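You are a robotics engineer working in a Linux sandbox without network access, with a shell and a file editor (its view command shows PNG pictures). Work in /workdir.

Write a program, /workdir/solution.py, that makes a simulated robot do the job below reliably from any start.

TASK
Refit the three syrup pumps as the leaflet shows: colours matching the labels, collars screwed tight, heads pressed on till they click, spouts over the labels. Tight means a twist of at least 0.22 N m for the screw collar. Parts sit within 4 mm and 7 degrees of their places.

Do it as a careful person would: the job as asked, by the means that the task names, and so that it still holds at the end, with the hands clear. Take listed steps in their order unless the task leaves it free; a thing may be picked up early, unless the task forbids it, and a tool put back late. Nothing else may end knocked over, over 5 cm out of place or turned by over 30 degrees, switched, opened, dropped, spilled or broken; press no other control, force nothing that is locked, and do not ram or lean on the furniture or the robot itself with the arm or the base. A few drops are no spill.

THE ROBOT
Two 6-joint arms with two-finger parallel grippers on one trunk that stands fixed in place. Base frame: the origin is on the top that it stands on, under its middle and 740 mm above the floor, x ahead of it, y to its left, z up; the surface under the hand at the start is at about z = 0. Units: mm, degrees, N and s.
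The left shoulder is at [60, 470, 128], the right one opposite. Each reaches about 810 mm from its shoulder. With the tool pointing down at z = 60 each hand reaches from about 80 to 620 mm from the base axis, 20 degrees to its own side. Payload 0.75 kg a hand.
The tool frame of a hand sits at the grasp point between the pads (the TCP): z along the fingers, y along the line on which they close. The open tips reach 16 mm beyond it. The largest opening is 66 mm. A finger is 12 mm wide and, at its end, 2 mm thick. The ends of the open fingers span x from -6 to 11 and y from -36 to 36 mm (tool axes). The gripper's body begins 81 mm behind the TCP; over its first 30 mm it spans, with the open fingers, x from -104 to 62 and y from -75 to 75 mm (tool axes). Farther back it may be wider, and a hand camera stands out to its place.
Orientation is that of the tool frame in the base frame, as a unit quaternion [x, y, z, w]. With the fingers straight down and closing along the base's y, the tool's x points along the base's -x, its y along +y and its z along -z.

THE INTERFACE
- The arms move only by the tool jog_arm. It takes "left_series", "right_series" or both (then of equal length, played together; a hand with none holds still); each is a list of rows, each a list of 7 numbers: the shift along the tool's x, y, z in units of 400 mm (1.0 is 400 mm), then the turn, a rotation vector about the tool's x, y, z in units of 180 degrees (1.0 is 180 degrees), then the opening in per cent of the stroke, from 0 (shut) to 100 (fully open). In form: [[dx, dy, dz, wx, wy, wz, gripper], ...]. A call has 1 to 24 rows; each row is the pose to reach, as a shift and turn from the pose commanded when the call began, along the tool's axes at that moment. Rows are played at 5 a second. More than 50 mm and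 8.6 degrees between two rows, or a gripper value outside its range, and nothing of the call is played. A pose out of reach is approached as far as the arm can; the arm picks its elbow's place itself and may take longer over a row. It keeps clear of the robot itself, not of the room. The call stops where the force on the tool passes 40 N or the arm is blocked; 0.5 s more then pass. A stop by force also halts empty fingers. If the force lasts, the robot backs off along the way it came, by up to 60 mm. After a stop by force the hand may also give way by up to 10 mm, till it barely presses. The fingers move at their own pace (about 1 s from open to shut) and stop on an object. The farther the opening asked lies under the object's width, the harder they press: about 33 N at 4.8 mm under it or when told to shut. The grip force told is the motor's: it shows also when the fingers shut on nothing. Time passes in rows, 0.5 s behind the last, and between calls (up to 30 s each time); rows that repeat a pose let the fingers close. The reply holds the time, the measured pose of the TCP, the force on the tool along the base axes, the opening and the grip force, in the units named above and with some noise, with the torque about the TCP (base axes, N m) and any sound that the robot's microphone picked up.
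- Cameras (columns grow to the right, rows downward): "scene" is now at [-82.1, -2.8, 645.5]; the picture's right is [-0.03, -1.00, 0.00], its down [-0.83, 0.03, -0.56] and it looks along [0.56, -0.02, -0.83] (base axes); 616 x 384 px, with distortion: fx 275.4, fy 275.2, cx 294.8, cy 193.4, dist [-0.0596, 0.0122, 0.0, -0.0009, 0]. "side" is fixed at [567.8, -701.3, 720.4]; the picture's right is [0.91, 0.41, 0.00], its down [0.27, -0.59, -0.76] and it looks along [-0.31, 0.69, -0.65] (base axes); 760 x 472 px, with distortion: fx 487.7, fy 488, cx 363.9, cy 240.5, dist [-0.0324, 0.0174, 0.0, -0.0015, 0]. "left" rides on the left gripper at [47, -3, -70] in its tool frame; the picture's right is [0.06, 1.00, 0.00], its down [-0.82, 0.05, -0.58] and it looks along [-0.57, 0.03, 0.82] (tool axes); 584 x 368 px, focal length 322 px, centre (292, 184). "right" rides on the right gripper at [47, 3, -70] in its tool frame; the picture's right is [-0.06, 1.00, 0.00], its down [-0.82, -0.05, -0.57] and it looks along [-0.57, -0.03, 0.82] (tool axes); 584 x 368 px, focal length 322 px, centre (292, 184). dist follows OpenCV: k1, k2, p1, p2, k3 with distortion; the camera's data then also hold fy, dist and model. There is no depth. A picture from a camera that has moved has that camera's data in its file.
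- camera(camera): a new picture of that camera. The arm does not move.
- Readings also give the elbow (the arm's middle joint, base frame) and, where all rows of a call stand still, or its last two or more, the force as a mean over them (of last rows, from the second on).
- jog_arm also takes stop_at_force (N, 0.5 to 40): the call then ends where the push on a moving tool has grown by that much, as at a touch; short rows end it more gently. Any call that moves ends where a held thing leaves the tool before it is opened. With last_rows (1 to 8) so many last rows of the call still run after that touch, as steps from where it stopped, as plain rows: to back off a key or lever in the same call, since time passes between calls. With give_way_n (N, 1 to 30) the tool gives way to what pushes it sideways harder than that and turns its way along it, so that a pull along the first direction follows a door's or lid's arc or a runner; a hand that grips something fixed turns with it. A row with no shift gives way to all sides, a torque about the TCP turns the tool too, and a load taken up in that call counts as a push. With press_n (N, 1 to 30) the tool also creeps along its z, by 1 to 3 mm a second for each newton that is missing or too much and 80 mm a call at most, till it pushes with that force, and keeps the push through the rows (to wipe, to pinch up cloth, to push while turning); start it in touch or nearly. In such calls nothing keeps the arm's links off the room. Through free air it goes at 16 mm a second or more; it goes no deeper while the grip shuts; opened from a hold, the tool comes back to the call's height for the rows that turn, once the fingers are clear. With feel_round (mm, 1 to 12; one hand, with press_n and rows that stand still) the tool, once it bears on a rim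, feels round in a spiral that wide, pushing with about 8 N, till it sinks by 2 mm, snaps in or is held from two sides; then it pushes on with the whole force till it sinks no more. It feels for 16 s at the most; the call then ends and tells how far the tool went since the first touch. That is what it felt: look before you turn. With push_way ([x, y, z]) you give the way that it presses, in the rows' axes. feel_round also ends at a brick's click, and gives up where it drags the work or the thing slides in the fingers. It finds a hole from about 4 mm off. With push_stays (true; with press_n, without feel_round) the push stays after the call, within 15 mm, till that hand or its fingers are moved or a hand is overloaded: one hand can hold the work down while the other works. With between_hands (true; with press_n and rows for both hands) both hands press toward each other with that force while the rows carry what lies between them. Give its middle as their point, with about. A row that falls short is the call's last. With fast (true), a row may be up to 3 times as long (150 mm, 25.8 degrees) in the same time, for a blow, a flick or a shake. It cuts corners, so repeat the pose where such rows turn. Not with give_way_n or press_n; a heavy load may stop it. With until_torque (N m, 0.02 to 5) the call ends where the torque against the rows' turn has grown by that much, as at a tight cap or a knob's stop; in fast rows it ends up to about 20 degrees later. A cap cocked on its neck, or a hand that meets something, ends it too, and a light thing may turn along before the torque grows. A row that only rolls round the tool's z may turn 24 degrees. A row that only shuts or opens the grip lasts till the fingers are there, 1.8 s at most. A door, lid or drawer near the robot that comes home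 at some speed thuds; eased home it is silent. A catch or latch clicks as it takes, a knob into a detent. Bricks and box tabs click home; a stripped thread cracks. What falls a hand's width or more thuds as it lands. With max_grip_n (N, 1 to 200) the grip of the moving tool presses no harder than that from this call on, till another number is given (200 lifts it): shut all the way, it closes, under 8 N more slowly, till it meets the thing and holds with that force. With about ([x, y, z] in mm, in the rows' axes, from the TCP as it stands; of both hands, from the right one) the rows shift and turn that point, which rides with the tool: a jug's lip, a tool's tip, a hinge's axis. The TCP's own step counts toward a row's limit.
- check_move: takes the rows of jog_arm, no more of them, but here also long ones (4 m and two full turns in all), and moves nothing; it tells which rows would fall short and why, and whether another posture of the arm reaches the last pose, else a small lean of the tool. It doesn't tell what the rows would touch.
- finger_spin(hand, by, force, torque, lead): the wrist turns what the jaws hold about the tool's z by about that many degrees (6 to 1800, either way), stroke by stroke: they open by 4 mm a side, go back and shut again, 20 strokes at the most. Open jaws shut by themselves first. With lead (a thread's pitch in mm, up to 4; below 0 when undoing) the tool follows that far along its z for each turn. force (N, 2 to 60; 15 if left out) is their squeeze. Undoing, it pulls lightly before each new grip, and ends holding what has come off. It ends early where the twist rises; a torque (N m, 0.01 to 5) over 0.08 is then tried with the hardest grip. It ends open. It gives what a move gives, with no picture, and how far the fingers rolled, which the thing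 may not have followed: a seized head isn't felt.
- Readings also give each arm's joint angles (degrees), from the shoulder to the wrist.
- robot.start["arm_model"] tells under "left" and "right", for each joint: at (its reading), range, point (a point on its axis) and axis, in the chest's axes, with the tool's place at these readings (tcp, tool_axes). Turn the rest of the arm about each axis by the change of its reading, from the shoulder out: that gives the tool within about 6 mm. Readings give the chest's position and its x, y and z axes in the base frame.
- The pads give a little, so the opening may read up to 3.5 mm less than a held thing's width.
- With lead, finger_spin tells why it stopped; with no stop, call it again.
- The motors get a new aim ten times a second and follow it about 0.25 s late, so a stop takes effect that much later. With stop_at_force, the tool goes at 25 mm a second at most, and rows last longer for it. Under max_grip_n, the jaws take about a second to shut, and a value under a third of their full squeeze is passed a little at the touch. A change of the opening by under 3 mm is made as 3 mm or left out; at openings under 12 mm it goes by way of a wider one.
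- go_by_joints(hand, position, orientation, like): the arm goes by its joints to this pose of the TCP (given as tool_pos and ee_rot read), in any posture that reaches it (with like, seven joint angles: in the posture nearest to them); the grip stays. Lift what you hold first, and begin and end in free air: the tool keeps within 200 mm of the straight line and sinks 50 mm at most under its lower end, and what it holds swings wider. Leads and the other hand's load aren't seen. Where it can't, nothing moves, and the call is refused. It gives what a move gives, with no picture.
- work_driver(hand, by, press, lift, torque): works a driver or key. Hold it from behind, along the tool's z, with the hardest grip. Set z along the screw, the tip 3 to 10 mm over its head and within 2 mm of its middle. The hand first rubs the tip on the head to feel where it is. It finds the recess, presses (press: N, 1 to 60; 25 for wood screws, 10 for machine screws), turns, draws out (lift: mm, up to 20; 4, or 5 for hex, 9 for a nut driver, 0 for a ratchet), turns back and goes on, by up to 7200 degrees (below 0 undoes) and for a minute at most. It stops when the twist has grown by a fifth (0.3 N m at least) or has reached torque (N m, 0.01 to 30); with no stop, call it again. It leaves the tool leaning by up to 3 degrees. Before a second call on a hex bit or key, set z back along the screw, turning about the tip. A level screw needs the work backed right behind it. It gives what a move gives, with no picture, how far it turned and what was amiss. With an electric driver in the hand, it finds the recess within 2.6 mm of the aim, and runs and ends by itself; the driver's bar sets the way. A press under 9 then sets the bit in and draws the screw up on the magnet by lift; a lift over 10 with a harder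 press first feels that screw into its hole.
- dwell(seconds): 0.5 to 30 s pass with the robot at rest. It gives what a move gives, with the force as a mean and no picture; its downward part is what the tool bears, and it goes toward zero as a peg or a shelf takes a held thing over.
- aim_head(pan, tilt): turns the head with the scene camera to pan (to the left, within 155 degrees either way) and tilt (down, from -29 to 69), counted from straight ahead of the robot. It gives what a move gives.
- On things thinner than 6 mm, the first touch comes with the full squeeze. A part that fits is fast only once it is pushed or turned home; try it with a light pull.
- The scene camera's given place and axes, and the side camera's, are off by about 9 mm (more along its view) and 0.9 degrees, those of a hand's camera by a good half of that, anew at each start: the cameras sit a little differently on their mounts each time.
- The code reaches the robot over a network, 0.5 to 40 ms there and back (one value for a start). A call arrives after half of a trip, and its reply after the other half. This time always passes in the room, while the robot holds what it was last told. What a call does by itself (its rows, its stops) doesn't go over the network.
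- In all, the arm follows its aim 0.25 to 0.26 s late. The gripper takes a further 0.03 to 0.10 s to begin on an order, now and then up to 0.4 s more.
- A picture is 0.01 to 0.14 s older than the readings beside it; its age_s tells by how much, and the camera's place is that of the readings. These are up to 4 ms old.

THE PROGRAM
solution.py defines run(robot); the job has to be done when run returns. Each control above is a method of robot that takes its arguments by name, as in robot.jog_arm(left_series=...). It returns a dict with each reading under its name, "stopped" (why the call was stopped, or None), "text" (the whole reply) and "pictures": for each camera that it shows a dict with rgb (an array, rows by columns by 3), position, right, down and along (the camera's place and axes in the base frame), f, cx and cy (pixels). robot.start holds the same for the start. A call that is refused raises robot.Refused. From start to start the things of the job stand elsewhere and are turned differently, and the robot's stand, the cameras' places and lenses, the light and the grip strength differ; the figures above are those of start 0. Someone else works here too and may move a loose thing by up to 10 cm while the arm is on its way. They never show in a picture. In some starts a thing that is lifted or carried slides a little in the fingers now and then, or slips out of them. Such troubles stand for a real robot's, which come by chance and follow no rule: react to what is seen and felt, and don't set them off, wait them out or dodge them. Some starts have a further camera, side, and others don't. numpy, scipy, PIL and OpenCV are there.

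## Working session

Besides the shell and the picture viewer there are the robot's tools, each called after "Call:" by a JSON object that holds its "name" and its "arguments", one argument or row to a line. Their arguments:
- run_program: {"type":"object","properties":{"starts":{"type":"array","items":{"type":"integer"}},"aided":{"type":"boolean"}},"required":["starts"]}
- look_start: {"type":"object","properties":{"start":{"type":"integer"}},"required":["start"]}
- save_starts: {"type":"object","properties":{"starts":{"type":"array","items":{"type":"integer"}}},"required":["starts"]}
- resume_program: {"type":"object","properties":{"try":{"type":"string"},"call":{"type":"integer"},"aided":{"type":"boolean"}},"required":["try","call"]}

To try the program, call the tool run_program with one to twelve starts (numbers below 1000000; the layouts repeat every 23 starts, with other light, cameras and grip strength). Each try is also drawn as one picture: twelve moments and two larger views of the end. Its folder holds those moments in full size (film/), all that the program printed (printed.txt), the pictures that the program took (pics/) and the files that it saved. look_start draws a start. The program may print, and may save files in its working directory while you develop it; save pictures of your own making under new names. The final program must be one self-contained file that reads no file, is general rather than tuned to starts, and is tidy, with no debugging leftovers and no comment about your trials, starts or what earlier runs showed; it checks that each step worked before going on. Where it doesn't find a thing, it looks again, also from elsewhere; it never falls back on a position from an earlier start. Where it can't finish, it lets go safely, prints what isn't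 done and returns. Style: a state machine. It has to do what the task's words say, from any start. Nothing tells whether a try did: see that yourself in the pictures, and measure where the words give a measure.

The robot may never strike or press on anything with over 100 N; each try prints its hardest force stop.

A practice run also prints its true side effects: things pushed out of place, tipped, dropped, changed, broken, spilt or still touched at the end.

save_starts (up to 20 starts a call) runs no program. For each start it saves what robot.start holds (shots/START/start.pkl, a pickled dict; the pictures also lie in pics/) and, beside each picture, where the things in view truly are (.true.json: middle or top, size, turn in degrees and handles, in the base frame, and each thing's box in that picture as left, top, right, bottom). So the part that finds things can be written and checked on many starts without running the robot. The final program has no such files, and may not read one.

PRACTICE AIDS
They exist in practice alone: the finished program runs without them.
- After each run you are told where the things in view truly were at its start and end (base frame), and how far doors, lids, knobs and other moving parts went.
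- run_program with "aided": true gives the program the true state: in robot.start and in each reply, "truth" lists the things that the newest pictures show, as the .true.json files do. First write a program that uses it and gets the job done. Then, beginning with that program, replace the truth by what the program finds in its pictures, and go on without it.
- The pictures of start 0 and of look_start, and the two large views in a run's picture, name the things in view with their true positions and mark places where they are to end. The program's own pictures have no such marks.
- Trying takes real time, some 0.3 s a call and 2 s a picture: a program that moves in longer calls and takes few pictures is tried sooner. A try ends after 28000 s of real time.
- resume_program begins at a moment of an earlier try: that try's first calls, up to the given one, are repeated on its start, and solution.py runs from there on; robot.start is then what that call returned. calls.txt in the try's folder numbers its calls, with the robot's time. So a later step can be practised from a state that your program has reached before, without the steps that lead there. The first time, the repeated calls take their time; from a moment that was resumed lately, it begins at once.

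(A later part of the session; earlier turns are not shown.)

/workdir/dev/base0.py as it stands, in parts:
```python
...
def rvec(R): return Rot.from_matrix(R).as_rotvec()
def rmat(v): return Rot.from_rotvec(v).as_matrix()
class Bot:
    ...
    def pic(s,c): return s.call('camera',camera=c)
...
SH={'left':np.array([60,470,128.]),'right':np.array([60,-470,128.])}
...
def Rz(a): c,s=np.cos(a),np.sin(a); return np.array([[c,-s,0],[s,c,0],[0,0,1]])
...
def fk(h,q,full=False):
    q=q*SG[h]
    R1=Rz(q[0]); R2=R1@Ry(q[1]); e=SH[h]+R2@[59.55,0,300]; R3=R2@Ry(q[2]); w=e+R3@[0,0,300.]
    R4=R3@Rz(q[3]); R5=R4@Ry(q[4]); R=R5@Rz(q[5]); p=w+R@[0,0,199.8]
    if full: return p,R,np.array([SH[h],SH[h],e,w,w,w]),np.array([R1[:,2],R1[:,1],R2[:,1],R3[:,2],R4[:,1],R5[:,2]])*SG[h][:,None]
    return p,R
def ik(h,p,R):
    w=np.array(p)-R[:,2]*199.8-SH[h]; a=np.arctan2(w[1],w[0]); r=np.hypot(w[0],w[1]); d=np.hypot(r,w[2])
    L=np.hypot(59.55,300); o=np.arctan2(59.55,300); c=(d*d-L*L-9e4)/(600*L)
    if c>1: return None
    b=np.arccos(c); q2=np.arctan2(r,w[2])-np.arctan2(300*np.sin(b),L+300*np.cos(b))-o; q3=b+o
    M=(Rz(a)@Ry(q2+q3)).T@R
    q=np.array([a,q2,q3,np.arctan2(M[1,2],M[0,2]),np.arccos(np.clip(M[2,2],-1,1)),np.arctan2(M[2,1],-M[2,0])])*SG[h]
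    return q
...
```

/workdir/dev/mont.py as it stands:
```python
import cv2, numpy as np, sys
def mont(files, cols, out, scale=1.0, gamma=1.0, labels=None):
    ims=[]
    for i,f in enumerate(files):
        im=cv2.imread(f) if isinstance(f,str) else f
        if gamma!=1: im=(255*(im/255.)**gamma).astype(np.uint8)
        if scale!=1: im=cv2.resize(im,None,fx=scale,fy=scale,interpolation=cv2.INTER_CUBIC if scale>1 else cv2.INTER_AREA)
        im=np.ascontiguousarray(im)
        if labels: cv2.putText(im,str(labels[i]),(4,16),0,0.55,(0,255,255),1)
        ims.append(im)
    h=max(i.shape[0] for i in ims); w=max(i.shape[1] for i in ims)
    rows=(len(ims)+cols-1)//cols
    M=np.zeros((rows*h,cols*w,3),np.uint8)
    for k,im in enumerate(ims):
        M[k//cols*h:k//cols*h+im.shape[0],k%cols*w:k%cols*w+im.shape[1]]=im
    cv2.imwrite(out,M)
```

View /workdir/dev/m1.png

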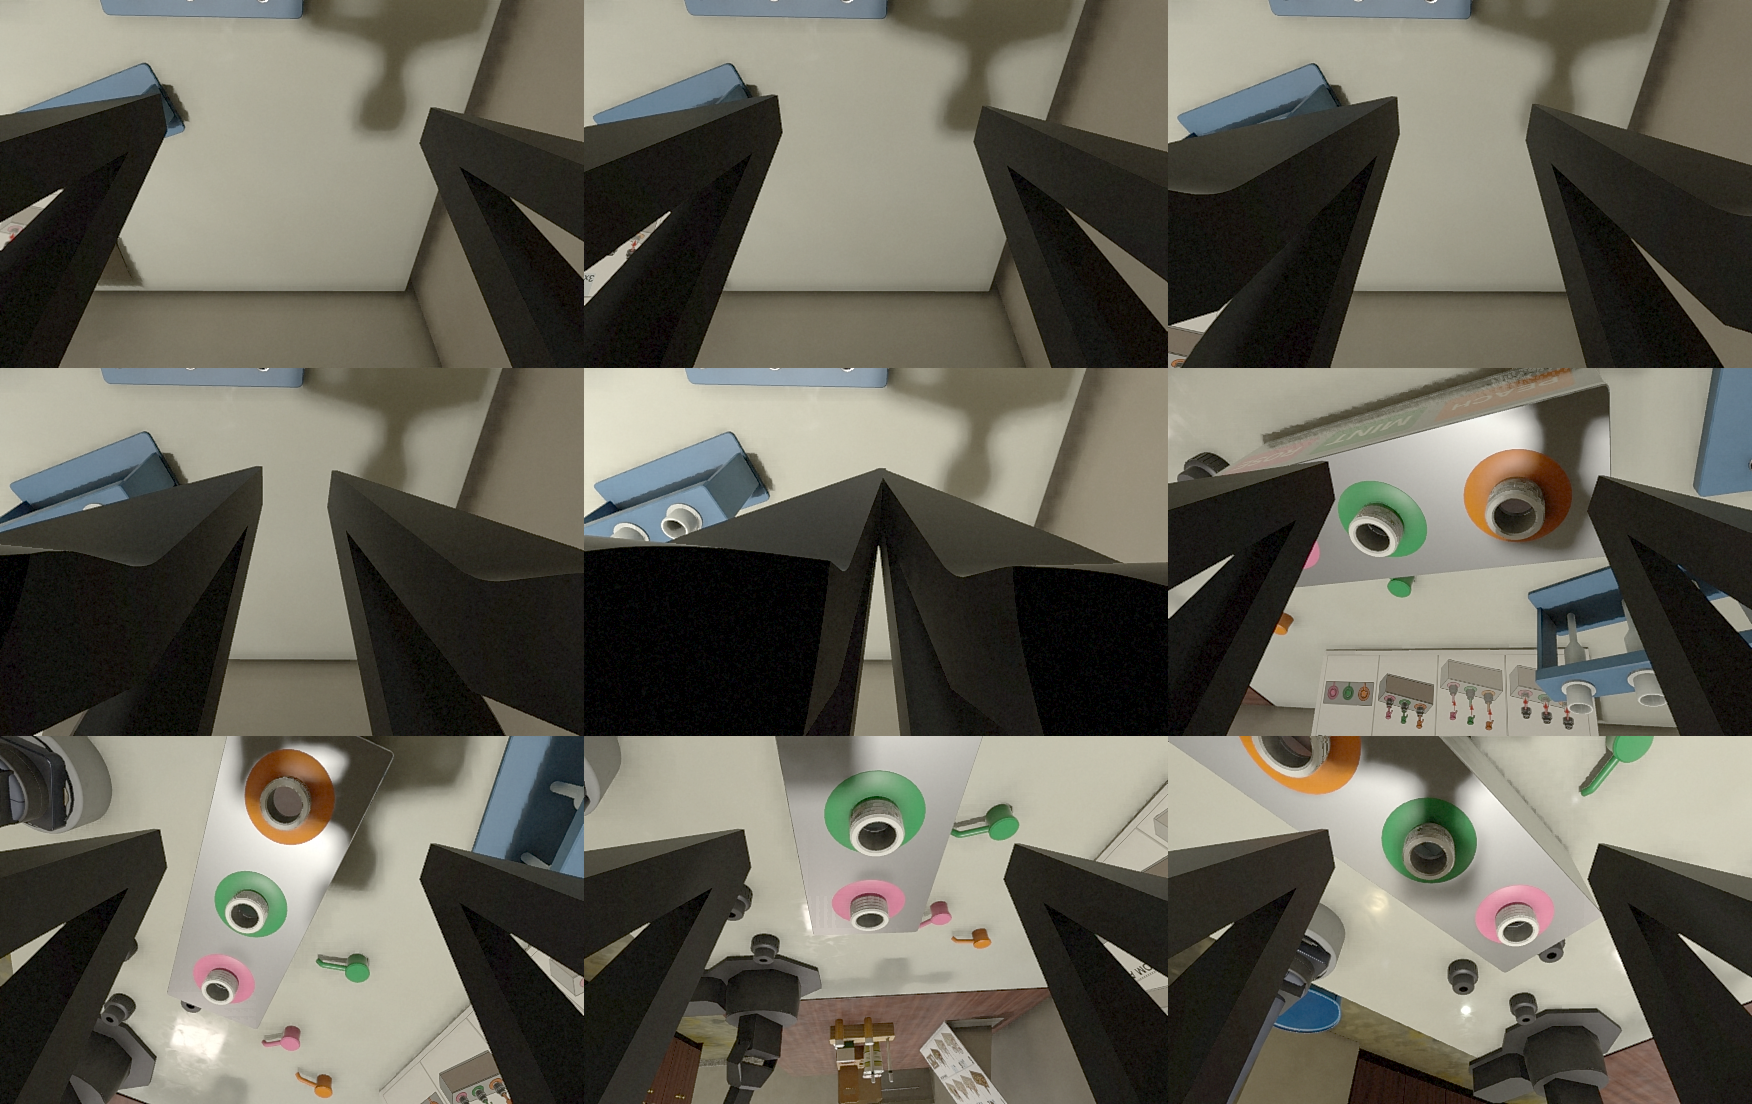

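```bash
cd /workdir/dev; cat > vis0.py <<'E'
import numpy as np, cv2, pickle
from scipy.ndimage import map_coordinates
from scipy.optimize import least_squares
from base0 import *
def camof(pic):
    R=Rot.from_matrix(np.array([pic['right'],pic['down'],pic['along']]).T).as_matrix()
    return np.array(pic['position'],float),R
def proj(cam,X,f=322.5):
    Y=(X-cam[0])@cam[1]; return Y[:,:2]/Y[:,2:]*f+[291.5,183.5]
def circle(c,r,n=60):
    a=np.arange(n)*2*np.pi/n; u=np.c_[np.cos(a),np.sin(a),0*a]; t=np.c_[-np.sin(a),np.cos(a),0*a]
    return np.array(c)+r*u,t
def seg(a,b,n=30):
    a=np.array(a,float);b=np.array(b,float); s=np.linspace(0.05,.95,n)[:,None]; return a+(b-a)*s,np.tile((b-a)/np.linalg.norm(b-a),(n,1))
def normals(cam,X,T):
    u=proj(cam,X); d=proj(cam,X+0.1*T)-u; d/=np.linalg.norm(d,axis=1)[:,None]
    return u,np.c_[d[:,1],-d[:,0]]
def search(F,u,n,reach,sig=None):
    s=np.arange(-reach-1,reach+1.01,0.5); P=u[:,None]+n[:,None]*s[None,:,None]
    V=cv2.remap(F,P[...,0].astype('f'),P[...,1].astype('f'),cv2.INTER_LINEAR,borderMode=cv2.BORDER_REPLICATE).reshape(len(u),len(s),-1)
    G=np.linalg.norm(V[:,2:]-V[:,:-2],axis=2); s=s[1:-1]
    W=G*np.exp(-.5*(s/(sig or reach))**2)
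    pk=np.zeros_like(G,bool); pk[:,1:-1]=(G[:,1:-1]>=G[:,2:])&(G[:,1:-1]>G[:,:-2])
    k=np.clip(np.argmax(W*pk,1),1,len(s)-2); i=np.arange(len(u))
    a,b,c=G[i,k-1],G[i,k],G[i,k+1]
    o=s[k]+0.5*np.clip(0.5*(a-c)/np.minimum(a-2*b+c,-1e-9),-1,1)
    ins=(P[:,:,0].min(1)>0)&(P[:,:,0].max(1)<F.shape[1]-1)&(P[:,:,1].min(1)>0)&(P[:,:,1].max(1)<F.shape[0]-1)
    return o,b*ins*pk[i,k]
def feats(rgb):
    I=cv2.GaussianBlur(rgb.astype('f'),(0,0),0.7); L=np.sqrt(I+4)
    Ch=I/(I.sum(2,keepdims=True)+40); Ch=Ch-Ch.mean(2,keepdims=True)
    return L,np.ascontiguousarray(Ch)
def colours(rgb):
    hsv=cv2.cvtColor(cv2.GaussianBlur(rgb,(0,0),1),cv2.COLOR_RGB2HSV); H,S,V=[hsv[...,i].astype(int) for i in range(3)]
    return [(H>4)&(H<20)&(S>150)&(V>25),(H>50)&(H<90)&(S>90)&(V>20),((H>155)|(H<3))&(S>70)&(V>25)]
def pics(path):
    L=pickle.load(open(path,'rb')); out=[]; last=L[0][2]
    for n,kw,r,C in L:
        if n=='camera': out.append((kw['camera'],r['pictures'][kw['camera']],last,C))
        else: last=r
    return out
E
cat > fit1.py <<'E'
from vis0 import *
import sys
from mont import mont
G0=np.array([90,31,100,17,12,51,141,100.])
def model(g):
    out=[]
    for i in (1,0,-1):
        out.append(circle([235,i*g[0],g[2]],g[1],80)+(1,))
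        X,T=circle([235,i*g[0],118],g[3],40); out.append((X,T,0))
        out.append(circle([235,i*g[0],118],g[4],40)+(0,))
    c=[[235+a*g[5],b*g[6],g[7]] for a,b in((1,1),(1,-1),(-1,-1),(-1,1))]
    for k in range(4): out.append(seg(c[k],c[(k+1)%4],30)+(0,))
    return np.vstack([o[0] for o in out]),np.vstack([o[1] for o in out]),np.concatenate([[o[2]]*len(o[0]) for o in out])
def move(cam,x): return cam[0]+x[:3],rmat(x[3:6])@cam[1]
def fingermask(P):
    m=np.median([p['rgb'].mean(2) for p in P],axis=0)<45
    return cv2.dilate(m.astype('u1'),np.ones((9,9),'u1'))>0
def init(cam,rgb,fm):
    M=colours(rgb); best=None
    X=np.vstack([circle([235,i*90,100],r,24)[0] for i in(1,0,-1) for r in (28,36)]); k=np.repeat([0,1,2],48); sg=np.tile(np.repeat([1,-1],24),3)
    M=np.array(M).astype('f'); u0=proj(cam,X); 
    for du in range(-48,49,3):
      for dv in range(-48,49,3):
        u=np.round(u0+[du,dv]).astype(int); o=(u[:,0]>=0)&(u[:,0]<584)&(u[:,1]>=0)&(u[:,1]<368)
        s=(M[k[o],u[o,1],u[o,0]]*sg[o]).sum()
        if best is None or s>best[0]: best=(s,du,dv)
    return cam[0],cam[1]@rmat(np.array([best[2],-best[1],0])/322.5)
def measure(cam,F,g,fm,reach,only=False):
    X,T,K=model(g); front=((X-cam[0])@cam[1])[:,2]>20; u,n=normals(cam,X,T)
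    o0,s0=search(F[0],u,n,reach); o1,s1=search(F[1],u,n,reach)
    o=np.where(K==1,o1,o0); good=np.where(K==1,s1>0.012,(s0>0.35)&(not only))&front
    m=u+n*o[:,None]; mi=np.clip(np.round(m).astype(int),0,[583,367]); good&=~fm[mi[:,1],mi[:,0]]
    return good,m,n
def res(cam,g,ob):
    good,m,n=ob; return ((proj(cam,model(g)[0][good])-m[good])*n[good]).sum(1)
def fit(cam,F,g,fm,sched):
    for reach,only in sched:
        ob=measure(cam,F,g,fm,reach,only); X=model(g)[0][ob[0]]; m=ob[1][ob[0]]; n=ob[2][ob[0]]
        r=least_squares(lambda x:np.r_[((proj(move(cam,x),X)-m)*n).sum(1),x[:3]/10,x[3:]*20],np.zeros(6),loss='cauchy',f_scale=reach/5,x_scale=[1,1,1,.005,.005,.005])
        cam=move(cam,r.x)
    return cam,ob
if __name__=='__main__':
    g=G0.copy()
    A=[p for p in pics(f'../runs/006_start{sys.argv[1]}/log.pkl')]
    D=[]
    for h in('left','right'):
        P=[a for a in A if a[0]==h][6:]; fm=fingermask([p[1] for p in P])
        for _,p,rep,C in P:
            c0=camof(p); F=feats(p['rgb']); cam=init(c0,p['rgb'],fm)
            cam,ob=fit(cam,F,g,fm,[(12,1),(8,1),(5,1),(4,0),(3,0)]); D.append(dict(h=h,cam=cam,c0=c0,F=F,fm=fm,ob=ob,p=p,rep=rep,C=C))
    for it in range(5):
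        # Schur step for the shape
        H=np.zeros((8,8)); b=np.zeros(8)
        for d in D:
            r=res(d['cam'],g,d['ob']); w=1/(1+(r/0.6)**2)
            Jg=np.array([(res(d['cam'],g+e*.01,d['ob'])-r)/.01 for e in np.eye(8)]).T
            Jc=np.array([(res(move(d['cam'],e*1e-4),g,d['ob'])-r)/1e-4 for e in np.eye(6)]).T
            Jp=Jg-Jc@np.linalg.solve(Jc.T@(Jc*w[:,None]),Jc.T@(Jg*w[:,None]))
            H+=Jp.T@(Jp*w[:,None]); b+=Jp.T@(w*r)
        H[0,0]+=1e8; g-=np.linalg.solve(H+np.eye(8),b); print(g)
        for d in D: d['cam'],d['ob']=fit(d['cam'],d['F'],g,d['fm'],[(3,0),(2.5,0)])
    ims=[]
    for d in D:
        r=res(d['cam'],g,d['ob']); d['inl']=(abs(r)<1).sum(); d['rms']=np.median(abs(r))
        im=cv2.resize(d['p']['rgb'][:,:,::-1],None,fx=1.5,fy=1.5)
        for u in proj(d['cam'],model(g)[0]): cv2.circle(im,tuple(np.clip(np.round((u+.5)*1.5-.5),-9,2000).astype(int).tolist()),0,(0,0,255),1)
        ims.append(im)
    print([d['inl'] for d in D],np.median([d['rms'] for d in D]))
    mont(ims[:4],2,'m1.png')
    pickle.dump([{k:d[k] for k in('h','cam','c0','rep','C','inl')} for d in D],open(f'poses{sys.argv[1]}.pkl','wb'))
E
time python3 fit1.py 1
```

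```text
[ 90.    30.8  100.47  16.58  11.47  50.77 140.74 100.52]
[ 90.    30.69 100.73  16.33  11.16  50.62 140.6  100.8 ]
[ 90.    30.65 100.82  16.2   11.06  50.54 140.54 100.9 ]
[ 90.    30.62 100.86  16.15  11.02  50.5  140.51 100.94]
[ 90.    30.62 100.87  16.12  11.01  50.48 140.5  100.95]
[np.int64(356), np.int64(511), np.int64(340), np.int64(430), np.int64(506), np.int64(361), np.int64(293), np.int64(497), np.int64(478), np.int64(376), np.int64(499), np.int64(428), np.int64(517), np.int64(353), np.int64(493), np.int64(519), np.int64(450), np.int64(373), np.int64(348), np.int64(471), np.int64(528), np.int64(353), np.int64(300), np.int64(407), np.int64(297), np.int64(496), np.int64(290), np.int64(468), np.int64(388), np.int64(402), np.int64(382), np.int64(481), np.int64(427), np.int64(144), np.int64(324), np.int64(438), np.int64(494), np.int64(308), np.int64(118), np.int64(499), np.int64(384), np.int64(385), np.int64(352), np.int64(469), np.int64(423), np.int64(500), np.int64(481), np.int64(326), np.int64(408), np.int64(425), np.int64(414), np.int64(374), np.int64(346), np.int64(332), np.int64(264), np.int64(344), np.int64(507), np.int64(350), np.int64(281), np.int64(405), np.int64(445), np.int64(509), np.int64(370), np.int64(381), np.int64(421), np.int64(389), np.int64(427), np.int64(396), np.int64(368), np.int64(329), np.int64(403), np.int64(313), np.int64(270), np.int64(471), np.int64(294), np.int64(294), np.int64(434), np.int64(439), np.int64(454), np.int64(320), np.int64(276), np.int64(304), np.int64(436), np.int64(422), np.int64(475), np.int64(415), np.int64(365), np.int64(368), np.int64(397), np.int64(422), np.int64(346), np.int64(315), np.int64(280), np.int64(491), np.int64(389), np.int64(354), np.int64(496), np.int64(409), np.int64(346), np.int64(424)] 0.32160563013881666
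real	0m20.044s
user	0m19.010s
sys	0m1.292s
```

View /workdir/dev/m1.png

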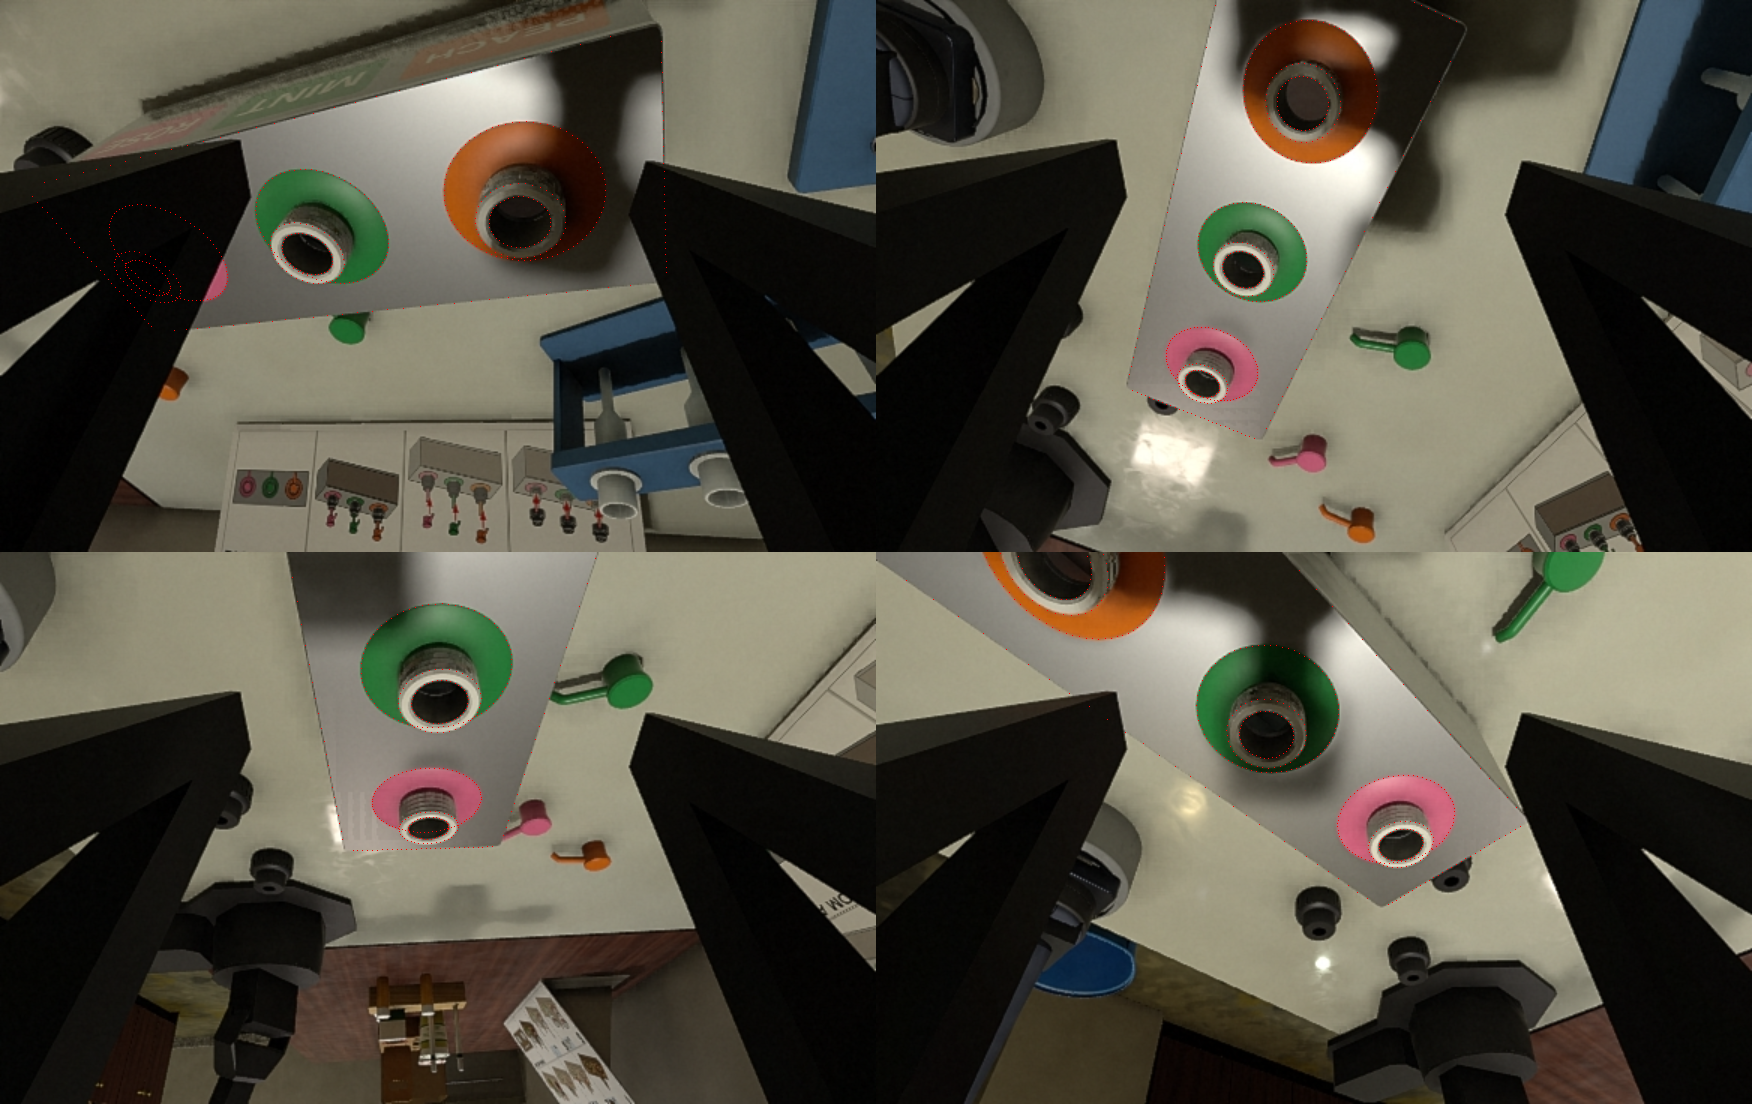

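```bash
cd /workdir/dev; sed -i 's/^G0=.*/G0=np.array([90,30.6,100.9,16.1,11,50.5,140.5,101.])/; s/for it in range(5)/for it in range(1)/; s/print(\[d\[.inl.\] for d in D\],/print(/' fit1.py; python3 fit1.py 0 & python3 fit1.py 3; wait
cat > err1.py <<'E'
from vis0 import *
import sys
def mount(h):
    s=1 if h=='left' else -1
    r=np.array([0.0597*s,0.9982,0]); a=np.array([-0.5745,0.0343*s,0.8178]); R=Rot.from_matrix(np.array([r,np.cross(a,r),a]).T).as_matrix()
    return np.array([47.1,-2.5,-69.8]) if s>0 else np.array([46.9,3.6,-70.7]),R
def load(s,h):
    D=[d for d in pickle.load(open(f'poses{s}.pkl','rb')) if d['h']==h]
    prev=None
    for d in D:
        R=Rot.from_quat(d['rep'][h+'_ee_rot']).as_matrix(); p=np.array(d['rep'][h+'_tool_pos'])
        d['mp']=R.T@(d['c0'][0]-p); d['mR']=R.T@d['c0'][1]
    mp=np.mean([d['mp'] for d in D],0); mR=Rot.from_matrix([d['mR'] for d in D]).mean().as_matrix()
    for d in D:
        R=d['c0'][1]@mR.T; p=d['c0'][0]-R@mp; d['q']=ik(h,p,R); d['qc']=ik(h,*d['C'][h])
        d['dir']=np.sign(d['q']-prev) if prev is not None else np.zeros(6); prev=d['q']
    return [d for d in D if d['inl']>270],mp,mR
def grav(h,q):
    p,R,P,A=fk(h,q,True); e=P[2];w=P[3]
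    cs=[(SH[h]+e)/2,(e+w)/2,(w+p)/2]; ms=[0.8,0.8,0.9]; first=[1,2,4]
    t=np.zeros(6)
    for c,m,k in zip(cs,ms,[1,2,5]):
        for j in range(k+1): t[j]+=A[j]@np.cross(c-P[j],[0,0,-9.81*m])/1000
    return t
if __name__=='__main__':
  for s in (0,1,3):
    for h in ('left','right'):
        D,mp,mR=load(s,h); print(s,h,len(D),mp,np.degrees(rvec(mount(h)[1].T@mR)))
        for d in D: d['t']=grav(h,d['q'])
        def f(x,mode):
            out=[]
            for d in D:
                dq=x[6:12].copy()
                if mode>=1: dq+=x[12:18]*d['t']
                if mode>=2: dq+=x[18:24]*d['dir']
                if mode>=3: dq+=x[24:30]*(d['q']-np.mean([e['q'] for e in D],0))
                p,R=fk(h,d['q']+np.radians(dq)); c=p+R@(mp+x[:3]); Rc=R@mR@rmat(np.radians(x[3:6]))
                dr=rvec(Rc@d['cam'][1].T)
                t=np.array([235,0,110.]); out.append(np.r_[Rc@d['cam'][1].T@(t-d['cam'][0])+c-t,np.degrees(dr)*3])
            return np.r_[np.ravel(out),x[:3]/50,x[3:6]/2,x[6:]/50]
        for mode in range(4):
            r=least_squares(f,np.zeros(30),args=(mode,),loss='soft_l1'); e=r.fun[:-30].reshape(-1,6)
            print('  ',mode,'rms',e.std(0)/[1,1,1,3,3,3],'x',r.x[:12+6*mode])
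E
python3 err1.py
```

```text
[ 90.    30.65 100.89  16.07  11.08  50.5  140.53 100.93]
0.2784174803261076
[ 90.    30.64 100.9   16.08  11.06  50.5  140.52 100.98]
0.2824866877772992
0 left 50 [ 47.35  -2.68 -69.85] [ 0.04 -0.02  0.04]
   0 rms [0.56 0.34 0.39 0.2  0.2  0.11] x [-0.29  6.88  6.75  0.37  0.05  0.02 -1.59 -0.32 -0.35  3.14  1.9   1.19]
   1 rms [0.56 0.28 0.34 0.19 0.2  0.12] x [-0.36  6.85  7.58  0.39  0.07  0.03 -1.61 -0.51 -0.23  3.16  1.99  1.19 -0.    0.02 -0.05  0.37  0.27  0.  ]
   2 rms [0.48 0.29 0.38 0.19 0.19 0.11] x [-0.45  6.85  7.6   0.4   0.07  0.04 -1.62 -0.54 -0.23  3.17  1.97  1.16 -0.    0.02 -0.04  0.22  0.23 -0.    0.03 -0.04 -0.06 -0.02 -0.04 -0.02]
   3 rms [0.46 0.29 0.37 0.18 0.19 0.11] x [-0.46  6.83  7.21  0.4   0.07  0.03 -1.62 -1.02  0.14  3.18  1.83  1.15  0.    0.1  -0.11  0.23  0.81  0.    0.02 -0.03 -0.05 -0.02 -0.05 -0.03 -0.01 -0.51 -0.08  0.08
  0.31  0.01]
0 right 49 [ 46.92   3.07 -70.76] [ 0.03 -0.03  0.03]
   0 rms [0.3  0.46 0.32 0.16 0.16 0.11] x [ 3.44 -1.41 -1.69  0.29 -0.24 -0.17  0.75 -0.16  0.11 -1.39 -0.79 -0.27]
   1 rms [0.25 0.4  0.29 0.16 0.16 0.12] x [ 3.43 -1.43 -1.    0.29 -0.24 -0.17  0.74 -0.19  0.41 -1.37 -0.69 -0.27 -0.    0.   -0.1   0.38  0.26  0.  ]
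   2 rms [0.25 0.4  0.29 0.16 0.16 0.11] x [ 3.42 -1.41 -0.97  0.29 -0.24 -0.17  0.74 -0.18  0.36 -1.37 -0.69 -0.26  0.   -0.   -0.09  0.34  0.3   0.    0.    0.   -0.01 -0.01  0.01 -0.03]
   3 rms [0.25 0.37 0.29 0.15 0.15 0.1 ] x [ 3.41 -1.4  -1.03  0.3  -0.23 -0.16  0.74  0.13  0.18 -1.29 -0.75 -0.27 -0.   -0.05 -0.04  2.11  0.74 -0.   -0.    0.01 -0.   -0.02 -0.   -0.03  0.02  0.32  0.09  1.51
  0.37  0.  ]
1 left 48 [ 47.15  -2.89 -69.86] [ 0.07 -0.    0.01]
   0 rms [0.26 0.28 0.5  0.12 0.21 0.08] x [-11.3   -1.21   9.39   0.5    0.33   0.24   0.45  -0.17   0.36  -0.46  -1.08  -3.  ]
   1 rms [0.24 0.27 0.45 0.12 0.2  0.09] x [-11.41  -1.19   9.57   0.53   0.34   0.25   0.45  -0.44  -0.38  -0.45  -1.05  -3.     0.     0.03   0.2    0.12  -0.26   0.  ]
   2 rms [0.24 0.27 0.43 0.12 0.19 0.08] x [-11.41  -1.18   9.59   0.53   0.33   0.24   0.46  -0.53  -0.49  -0.47  -1.06  -3.     0.     0.05   0.22   0.14  -0.19  -0.    -0.    -0.02   0.     0.     0.02  -0.01]
   3 rms [0.26 0.27 0.4  0.12 0.19 0.08] x [-11.51  -1.15  10.16   0.53   0.33   0.24   0.46   0.1   -1.28  -0.47  -0.94  -2.99   0.    -0.05   0.41   0.18  -0.42  -0.    -0.01  -0.03   0.     0.     0.03  -0.01
   0.19   0.65   0.05   0.06  -0.07   0.02]
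1 right 48 [ 46.11   2.52 -69.07] [ 0.01 -0.01  0.03]
   0 rms [0.69 0.54 0.67 0.26 0.29 0.13] x [  8.35  -3.43 -11.95   0.01  -0.14  -0.09   2.69   0.82  -0.75  -5.21  -1.24   1.79]
   1 rms [0.69 0.54 0.53 0.26 0.3  0.13] x [  8.38  -3.46 -12.41  -0.    -0.14  -0.09   2.69   1.04  -1.37  -5.22  -1.25   1.79   0.    -0.03   0.16  -0.18  -0.37   0.  ]
   2 rms [0.68 0.55 0.48 0.27 0.29 0.13] x [  8.42  -3.46 -12.43  -0.01  -0.14  -0.09   2.69   1.1   -1.24  -5.22  -1.23   1.8   -0.    -0.03   0.12  -0.16  -0.45  -0.    -0.02   0.03   0.03  -0.02  -0.01  -0.03]
   3 rms [0.61 0.56 0.47 0.26 0.28 0.14] x [  8.6   -3.39 -13.22   0.    -0.15  -0.09   2.68   1.92  -1.71  -5.05  -1.37   1.78   0.    -0.15   0.26   2.19  -0.18  -0.    -0.01   0.03   0.02  -0.01  -0.02  -0.02
  -0.35   0.72   0.13   1.87   0.44  -0.02]
3 left 50 [ 47.29  -3.04 -69.8 ] [ 0.07  0.   -0.01]
   0 rms [0.26 0.3  0.39 0.11 0.15 0.11] x [ 6.   -0.69 -4.38 -0.17  0.31  0.21  0.73  0.26 -0.12 -1.9  -0.3   1.35]
   1 rms [0.27 0.23 0.32 0.11 0.16 0.11] x [ 6.02 -0.69 -4.75 -0.18  0.31  0.21  0.73  0.32 -0.9  -1.91 -0.32  1.35  0.   -0.    0.21 -0.25 -0.18  0.  ]
   2 rms [0.25 0.24 0.31 0.11 0.15 0.1 ] x [ 6.04 -0.69 -4.71 -0.18  0.3   0.21  0.74  0.27 -0.9  -1.91 -0.32  1.34 -0.    0.    0.2  -0.19 -0.11  0.   -0.01 -0.    0.01  0.    0.02 -0.05]
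   3 rms [0.25 0.22 0.31 0.11 0.15 0.1 ] x [ 6.06 -0.69 -4.65 -0.18  0.3   0.21  0.74  0.57 -1.14 -1.91 -0.28  1.35  0.   -0.04  0.26  0.15 -0.26 -0.   -0.01 -0.01  0.01  0.    0.02 -0.04 -0.03  0.32  0.06  0.25
 -0.03 -0.01]
3 right 45 [ 47.58   2.85 -70.92] [ 0.02 -0.    0.03]
   0 rms [0.44 0.46 0.73 0.19 0.2  0.11] x [ 0.69  1.47  1.19  0.24 -0.04 -0.03  1.68  0.55 -0.53 -3.75 -0.58 -4.06]
   1 rms [0.42 0.44 0.42 0.2  0.21 0.11] x [ 0.74  1.43  1.28  0.23 -0.02 -0.03  1.68  0.81 -1.98 -3.76 -0.5  -4.06 -0.   -0.03  0.35 -0.03 -0.31  0.  ]
   2 rms [0.4  0.44 0.37 0.2  0.2  0.12] x [ 0.79  1.45  1.23  0.22 -0.03 -0.03  1.68  0.88 -1.82 -3.76 -0.49 -4.06 -0.   -0.04  0.31 -0.01 -0.33 -0.   -0.02  0.03  0.03 -0.01  0.   -0.04]
   3 rms [0.27 0.48 0.29 0.2  0.18 0.13] x [ 0.97  1.57  0.62  0.22 -0.04 -0.04  1.67  1.78 -2.33 -3.64 -0.58 -4.08  0.   -0.17  0.45  1.62 -0.14 -0.   -0.01  0.02  0.01 -0.01 -0.01 -0.01 -0.37  0.92  0.27  1.24
  0.49 -0.04]
```

```bash
cd /workdir/dev; cat > err2.py <<'E'
from err1 import *
for s in (0,1,3):
    for h in ('left','right'):
        D,mp,mR=load(s,h); print(s,h,len(D))
        for d in D: d['t']=grav(h,d['q'])
        def f(x,mode):
            out=[]
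            for d in D:
                dq=x[6:12].copy()
                if mode>=2: dq+=x[15:21]*d['t']
                p,R=fk(h,d['q']+np.radians(dq)); c=p+R@(mp+x[:3]); Rc=R@mR@rmat(np.radians(x[3:6]))
                if mode>=1: c=c+x[12:15]
                if mode>=3:
                    B=rmat(np.radians([x[21],x[22],0])); c=B@(c-SH[h])+SH[h]; Rc=B@Rc
                dr=rvec(Rc@d['cam'][1].T)
                t=np.array([235,0,110.]); out.append(np.r_[Rc@d['cam'][1].T@(t-d['cam'][0])+c-t,np.degrees(dr)*3])
            return np.r_[np.ravel(out),x[:3]/50,x[3:6]/2,x[6:]/50]
        for mode in range(1,4):
            r=least_squares(f,np.zeros(23),args=(mode,),loss='soft_l1'); e=r.fun[:-23].reshape(-1,6)
            print('  ',mode,'mad',1.48*np.median(abs(e),0)/[1,1,1,3,3,3],'x',r.x[:[12,15,21,23][mode]])
E
python3 err2.py
```

```text
0 left 50
   1 mad [0.26 0.23 0.4  0.11 0.13 0.12] x [-0.48  5.93  6.17  0.41  0.12  0.07 -0.78 -0.28 -0.57  3.19  1.97  1.94  6.31  3.28 -1.55]
   2 mad [0.26 0.22 0.37 0.12 0.16 0.12] x [-0.45  5.89  6.8   0.41  0.13  0.08 -0.75 -0.5  -0.67  3.2   1.97  1.98  6.91  2.9  -1.11 -0.    0.01  0.06  0.29 -0.09  0.  ]
   3 mad [0.18 0.17 0.27 0.09 0.14 0.09] x [-0.53  5.83  7.44  0.4   0.21  0.13 -0.89 -0.3  -1.24  2.93  1.92  1.81  4.27  2.82  0.19  0.    0.01  0.17  0.17 -0.02  0.   -0.17  0.37]
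0 right 49
   1 mad [0.23 0.19 0.27 0.14 0.18 0.1 ] x [ 3.35 -1.58 -2.41  0.31 -0.23 -0.16  0.6  -0.13 -0.1  -1.39 -0.63 -0.4  -1.27  0.29 -1.61]
   2 mad [0.2  0.19 0.3  0.15 0.18 0.1 ] x [ 3.37 -1.6  -1.24  0.29 -0.23 -0.16  0.59 -0.07  0.24 -1.37 -0.67 -0.4  -1.32  0.15 -0.2  -0.   -0.01 -0.08  0.3   0.24  0.  ]
   3 mad [0.22 0.18 0.26 0.14 0.16 0.09] x [ 3.35 -1.6  -1.19  0.3  -0.24 -0.17  0.57  0.01  0.14 -1.42 -0.68 -0.43 -1.75  0.18 -0.07  0.   -0.01 -0.06  0.3   0.23 -0.    0.07  0.05]
1 left 48
   1 mad [0.14 0.25 0.3  0.13 0.22 0.07] x [-11.41  -0.73   9.82   0.51   0.31   0.22   0.05   0.04   0.18  -0.46  -1.12  -3.37  -3.75  -0.13   1.01]
   2 mad [0.15 0.24 0.44 0.13 0.21 0.07] x [-11.45  -0.72  10.11   0.53   0.31   0.22   0.05  -0.09  -0.79  -0.46  -1.07  -3.38  -3.8   -0.14   1.1    0.     0.02   0.24   0.04  -0.11   0.  ]
   3 mad [0.15 0.15 0.24 0.11 0.15 0.08] x [-11.36  -0.7    9.36   0.5    0.25   0.19   0.14  -0.39  -0.43  -0.27  -1.04  -3.27  -2.07   0.09   0.17   0.     0.01   0.16  -0.02  -0.2   -0.     0.37  -0.18]
1 right 48
   1 mad [0.29 0.24 0.35 0.22 0.19 0.09] x [  8.42  -4.57 -11.93   0.01  -0.08  -0.04   1.51   0.63  -0.51  -5.2   -1.27   0.7   -8.78   4.95  -0.01]
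   2 mad [0.27 0.29 0.36 0.19 0.19 0.08] x [  8.42  -4.58 -12.2   -0.    -0.08  -0.05   1.52   0.66  -0.48  -5.2   -1.26   0.71  -8.69   4.99  -0.25   0.    -0.01  -0.     0.03  -0.18   0.  ]
   3 mad [0.21 0.24 0.35 0.21 0.21 0.09] x [  8.39  -4.58 -11.3    0.02  -0.02  -0.01   1.63   0.73   0.06  -4.97  -1.29   0.84  -6.67   4.84   0.27   0.     0.    -0.1    0.38   0.03   0.     0.13  -0.42]
3 left 50
   1 mad [0.21 0.19 0.34 0.11 0.18 0.07] x [ 6.17 -0.45 -3.9  -0.2   0.29  0.2   0.52  0.17  0.16 -1.9  -0.44  1.16 -1.49 -1.32  1.26]
   2 mad [0.2  0.2  0.33 0.11 0.18 0.07] x [ 6.11 -0.42 -3.72 -0.19  0.29  0.2   0.49  0.24 -0.53 -1.91 -0.42  1.13 -1.91 -0.95  1.5  -0.    0.    0.15 -0.08  0.04  0.  ]
   3 mad [0.18 0.19 0.25 0.1  0.15 0.07] x [ 6.15 -0.38 -3.96 -0.2   0.24  0.16  0.59  0.1  -0.19 -1.72 -0.41  1.24 -0.11 -0.73  1.03 -0.    0.    0.08 -0.01 -0.01  0.    0.17 -0.25]
3 right 45
   1 mad [0.17 0.2  0.37 0.19 0.13 0.06] x [ 1.    1.14  1.43  0.21 -0.02 -0.02  1.19  0.19 -0.03 -3.75 -0.65 -4.51 -2.96  3.69  0.15]
   2 mad [0.13 0.19 0.35 0.18 0.14 0.06] x [ 1.02  1.14  3.03  0.2  -0.02 -0.02  1.2   0.15 -0.15 -3.72 -0.68 -4.49 -2.84  3.6   1.92 -0.    0.    0.04  0.44  0.15  0.  ]
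   3 mad [0.14 0.2  0.37 0.18 0.14 0.06] x [ 1.03  1.14  2.97  0.2  -0.02 -0.03  1.2   0.14 -0.17 -3.73 -0.68 -4.49 -2.93  3.59  1.89 -0.    0.    0.04  0.42  0.14  0.   -0.02  0.02]
```

```bash
cd /workdir/dev; cat > fing.py <<'E'
from err1 import *
from mont import mont
ims=[]
for s in (0,1,3):
    A=pics(f'../runs/006_start{s}/log.pkl')
    for h in ('left','right'):
        P=[a for a in A if a[0]==h]
        print([a[2][h+'_finger_gap'] for a in P[:8]])
        m=np.quantile([p[1]['rgb'] for p in P[6:]],0.7,axis=0).astype('u1')
        ims.append(m[60:220,100:480,::-1])
mont(ims,2,'m1.png',scale=2.4,gamma=0.6)
E
python3 fing.py
```

```text
[65.9, 50.0, 33.0, 17.0, 0.0, 65.5, 65.5, 65.5]
[65.9, 50.0, 33.0, 17.0, 0.0, 65.9, 65.9, 65.9]
[66.0, 49.9, 33.0, 16.9, 0.0, 66.0, 66.0, 66.0]
[66.0, 49.9, 33.0, 16.9, 0.0, 66.0, 66.0, 66.0]
[66.1, 49.9, 33.1, 17.1, 0.0, 65.8, 65.8, 65.8]
[66.1, 49.9, 33.1, 17.1, 0.0, 66.1, 66.1, 66.1]
```

View /workdir/dev/m1.png

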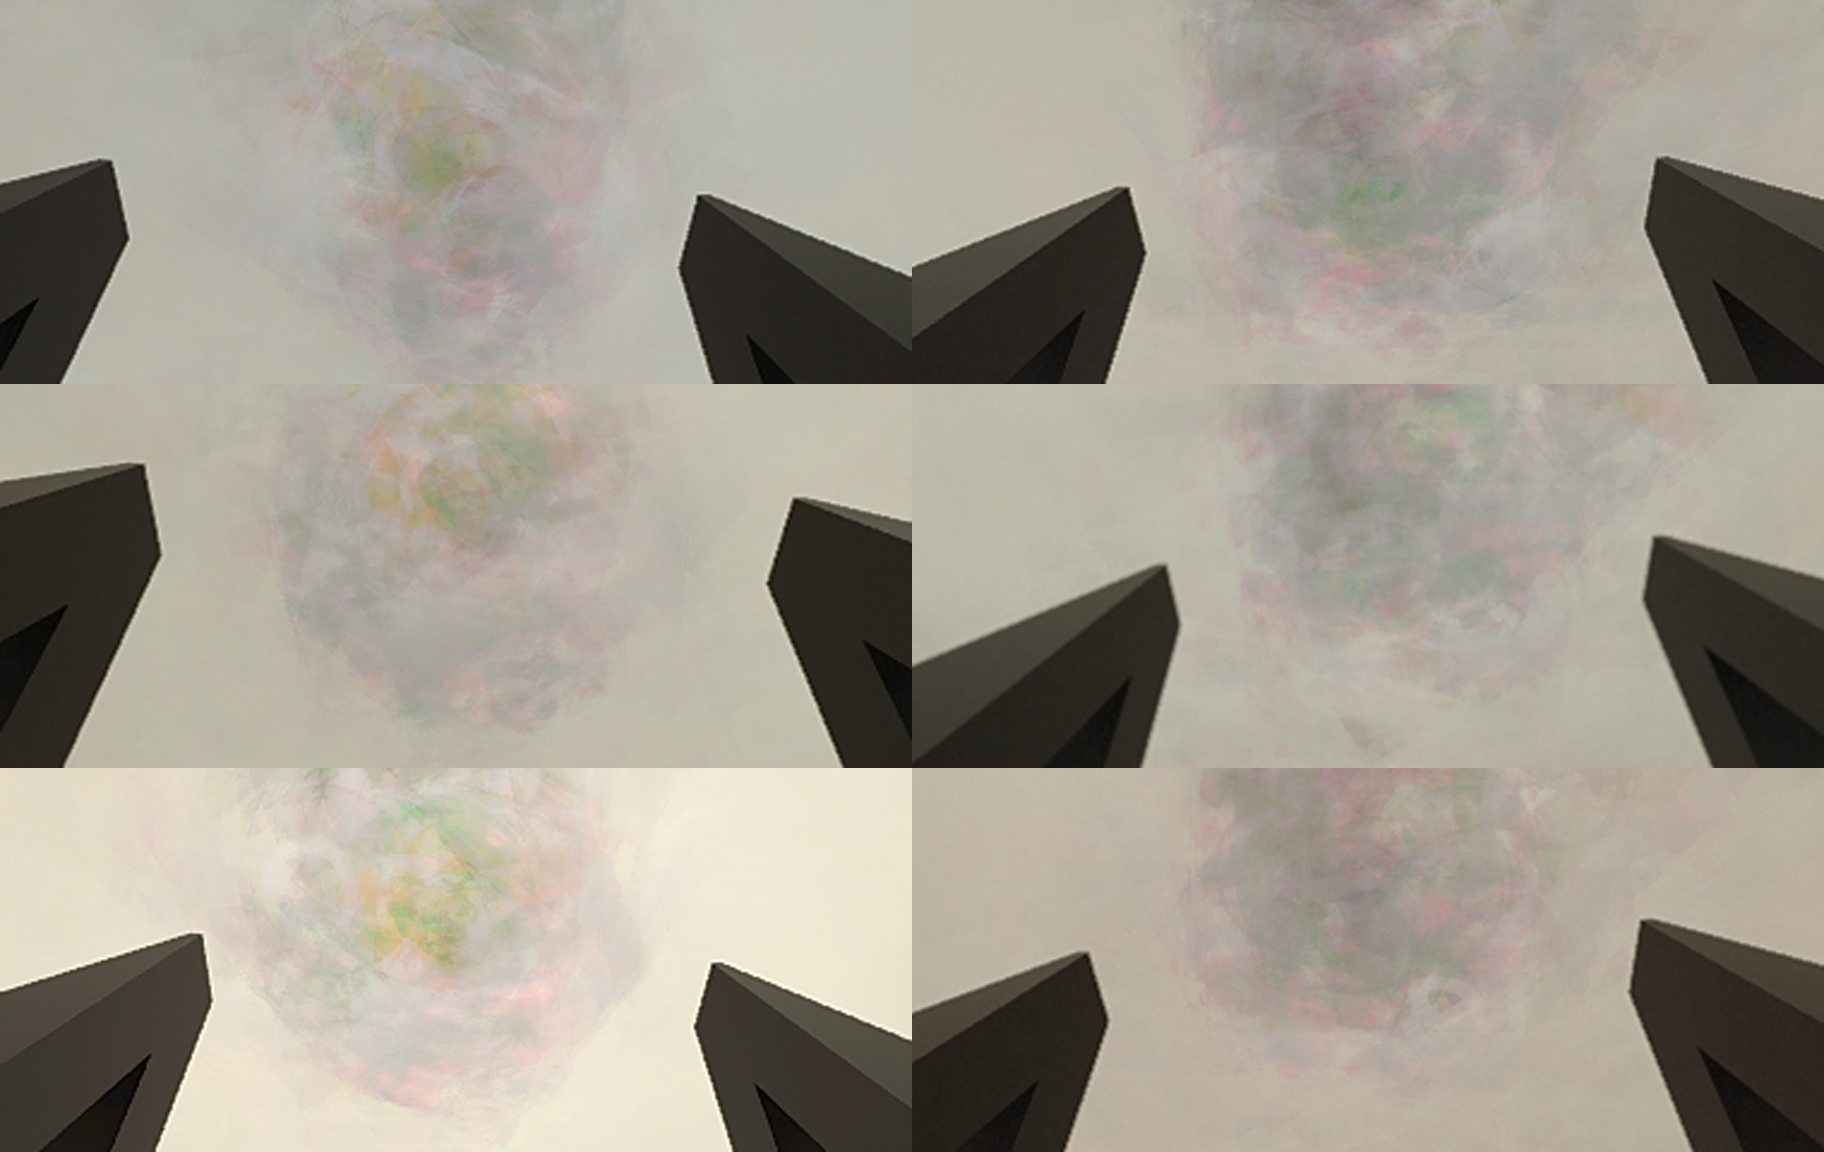

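```bash
cd /workdir/dev; cat > fing2.py <<'E'
from err1 import *
def outline(img):
    g=cv2.GaussianBlur(img.astype('f').mean(2),(0,0),0.7); m=(g<0.5*np.median(g[100:200,260:320])).astype('u1'); m[:60]=0
    m=cv2.morphologyEx(m,cv2.MORPH_OPEN,np.ones((3,3),'u1'))
    cs=sorted(cv2.findContours(m,cv2.RETR_EXTERNAL,cv2.CHAIN_APPROX_NONE)[0],key=cv2.contourArea)[-2:]
    cs.sort(key=lambda c:c[:,0,0].mean()); out=[]
    for sd,c in zip((-1,1),cs):
        c=c[:,0].astype(float); A=c[np.argmin(c[:,1]+sd*.5*c[:,0])]; B=c[np.argmin(c[:,0]*sd-0.08*c[:,1])]
        def far(p,d,cond): 
            k=c[cond]; return k[np.argmin(abs(np.linalg.norm(k-p,axis=1)-d))]
        T=far(A,90,c[:,1]<A[1]+50); cc=c[(c[:,1]>B[1]+140)&(c[:,1]<B[1]+150)]; I=cc[np.argmin(cc[:,0]*sd)]
        ls=[]
        for a,b,lo,hi in((A,T,.12,1),(A,B,.15,.85),(B,I,.04,1)):
            u=a+(b-a)*np.linspace(lo,hi,20)[:,None]; d=(b-a)/np.linalg.norm(b-a); n=np.tile([d[1],-d[0]],(20,1))
            o,s=search(g,u,n,4); ls.append(u+n*o[:,None])
        out.append(ls)
    return out
def calib(s,h):
    D,mp,mR=load(s,h)
    def f(x):
        out=[]
        for d in D:
            p,R=fk(h,d['q']+np.radians(x[6:12])); c=p+R@(mp+x[:3])+x[12:15]; Rc=R@mR@rmat(np.radians(x[3:6]))
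            B=rmat(np.radians([x[15],x[16],0])); c=B@(c-SH[h])+SH[h]; Rc=B@Rc
            t=np.array([235,0,110.]); out.append(np.r_[Rc@d['cam'][1].T@(t-d['cam'][0])+c-t,np.degrees(rvec(Rc@d['cam'][1].T))*3])
        return np.r_[np.ravel(out),x[:3]/50,x[3:6]/2,x[6:]/50]
    x=least_squares(f,np.zeros(17),loss='soft_l1').x
    return mp+x[:3],mR@rmat(np.radians(x[3:6]))
S=[]
for s in (0,1,3):
    A=pics(f'../runs/006_start{s}/log.pkl')
    for h in ('left','right'):
        P=[a for a in A if a[0]==h]
        m=np.quantile([p[1]['rgb'] for p in P[6:]],0.7,axis=0).astype('u1')
        obs=[(P[7][2][h+'_finger_gap'],outline(m))]
        for k in (1,2,3):
            try: obs.append((P[k][2][h+'_finger_gap'],outline(P[k][1]['rgb'])))
            except Exception as e: print('skip')
        S.append((h,calib(s,h),obs))
def f(x,show=False):
    out=[]
    pts=x[:15].reshape(5,3)
    for k,(h,(mp,mR),obs) in enumerate(S):
        y=x[16+6*k:22+6*k]; Z=Rz(np.radians(y[5])); cam=(Z@(mp+y[:3]),Z@mR@rmat(np.radians([y[3],y[4],0])))
        for g,o in obs:
            e=[]
            for sd,ls in zip((-1,1),o):
                X=(pts+[0,g/2*(1+x[15]),0])*[1,sd,1]; u=proj(cam,X)
                for (a,b),q in zip(((0,1),(2,3),(3,4)),ls):
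                    d=u[b]-u[a]; e.append((q-u[a])@[d[1],-d[0]]/np.linalg.norm(d))
            if show: print(h,g,[round(float(np.median(v)),2) for v in e])
            out+=e
        out.append(y*[2,2,1,10,10,1]*2)
    return np.r_[np.concatenate(out),(pts[[0,1,2,3,4],2]-[16,-10,pts[3,2],pts[3,2],-30])*10,x[15]*1000]
x0=np.r_[6,2,16, 12,10,-10, 6,0,16, -6,0,16, -12,0,-30,0,np.zeros(36)]
r=least_squares(f,x0,loss='cauchy',f_scale=.5); r=least_squares(f,r.x,loss='cauchy',f_scale=.5); f(r.x,True)
print(r.x[:15].reshape(5,3),r.x[15]); print(r.x[16:].reshape(6,6)); print([s[1][0] for s in S])
E
python3 fing2.py
```

```text
skip
skip
skip
skip
skip
skip
skip
skip
skip
skip
skip
skip
skip
skip
skip
skip
skip
skip
left 65.5 [-0.13, -0.18, 0.26, -0.09, -0.05, 0.04]
right 65.9 [0.07, 0.04, -0.09, 0.08, 0.06, -0.04]
left 66.0 [-0.08, -0.07, 0.06, -0.05, -0.09, 0.06]
right 66.0 [0.19, 0.19, -0.3, 0.03, -0.03, 0.04]
left 65.8 [-0.13, -0.12, 0.17, -0.1, -0.04, 0.05]
right 66.1 [0.05, 0.05, -0.09, 0.09, 0.09, 0.0]
[[  7.76   3.    16.  ]
 [ 12.96  14.34 -10.  ]
 [ -3.19   1.06  18.37]
 [ -3.2    1.06  18.37]
 [-20.41   5.73 -30.  ]] 1.1163473163669223e-06
[[ 0.04  0.03 -0.14 -0.    0.02 -0.36]
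 [ 0.5  -0.35  0.1   0.   -0.01  0.06]
 [-0.05 -0.02 -0.14 -0.01  0.01  0.27]
 [-0.01  0.21  0.13  0.   -0.    0.07]
 [ 0.29  0.1  -0.98  0.    0.02 -0.26]
 [-0.18  0.04  0.1  -0.   -0.    0.18]]
[array([ 46.9 ,   3.15, -63.09]), array([ 50.35,   1.51, -73.04]), array([ 35.81,  -3.59, -60.3 ]), array([ 54.57,  -2.08, -81.02]), array([ 53.46,  -3.43, -73.91]), array([ 48.72,   4.04, -69.33])]
```

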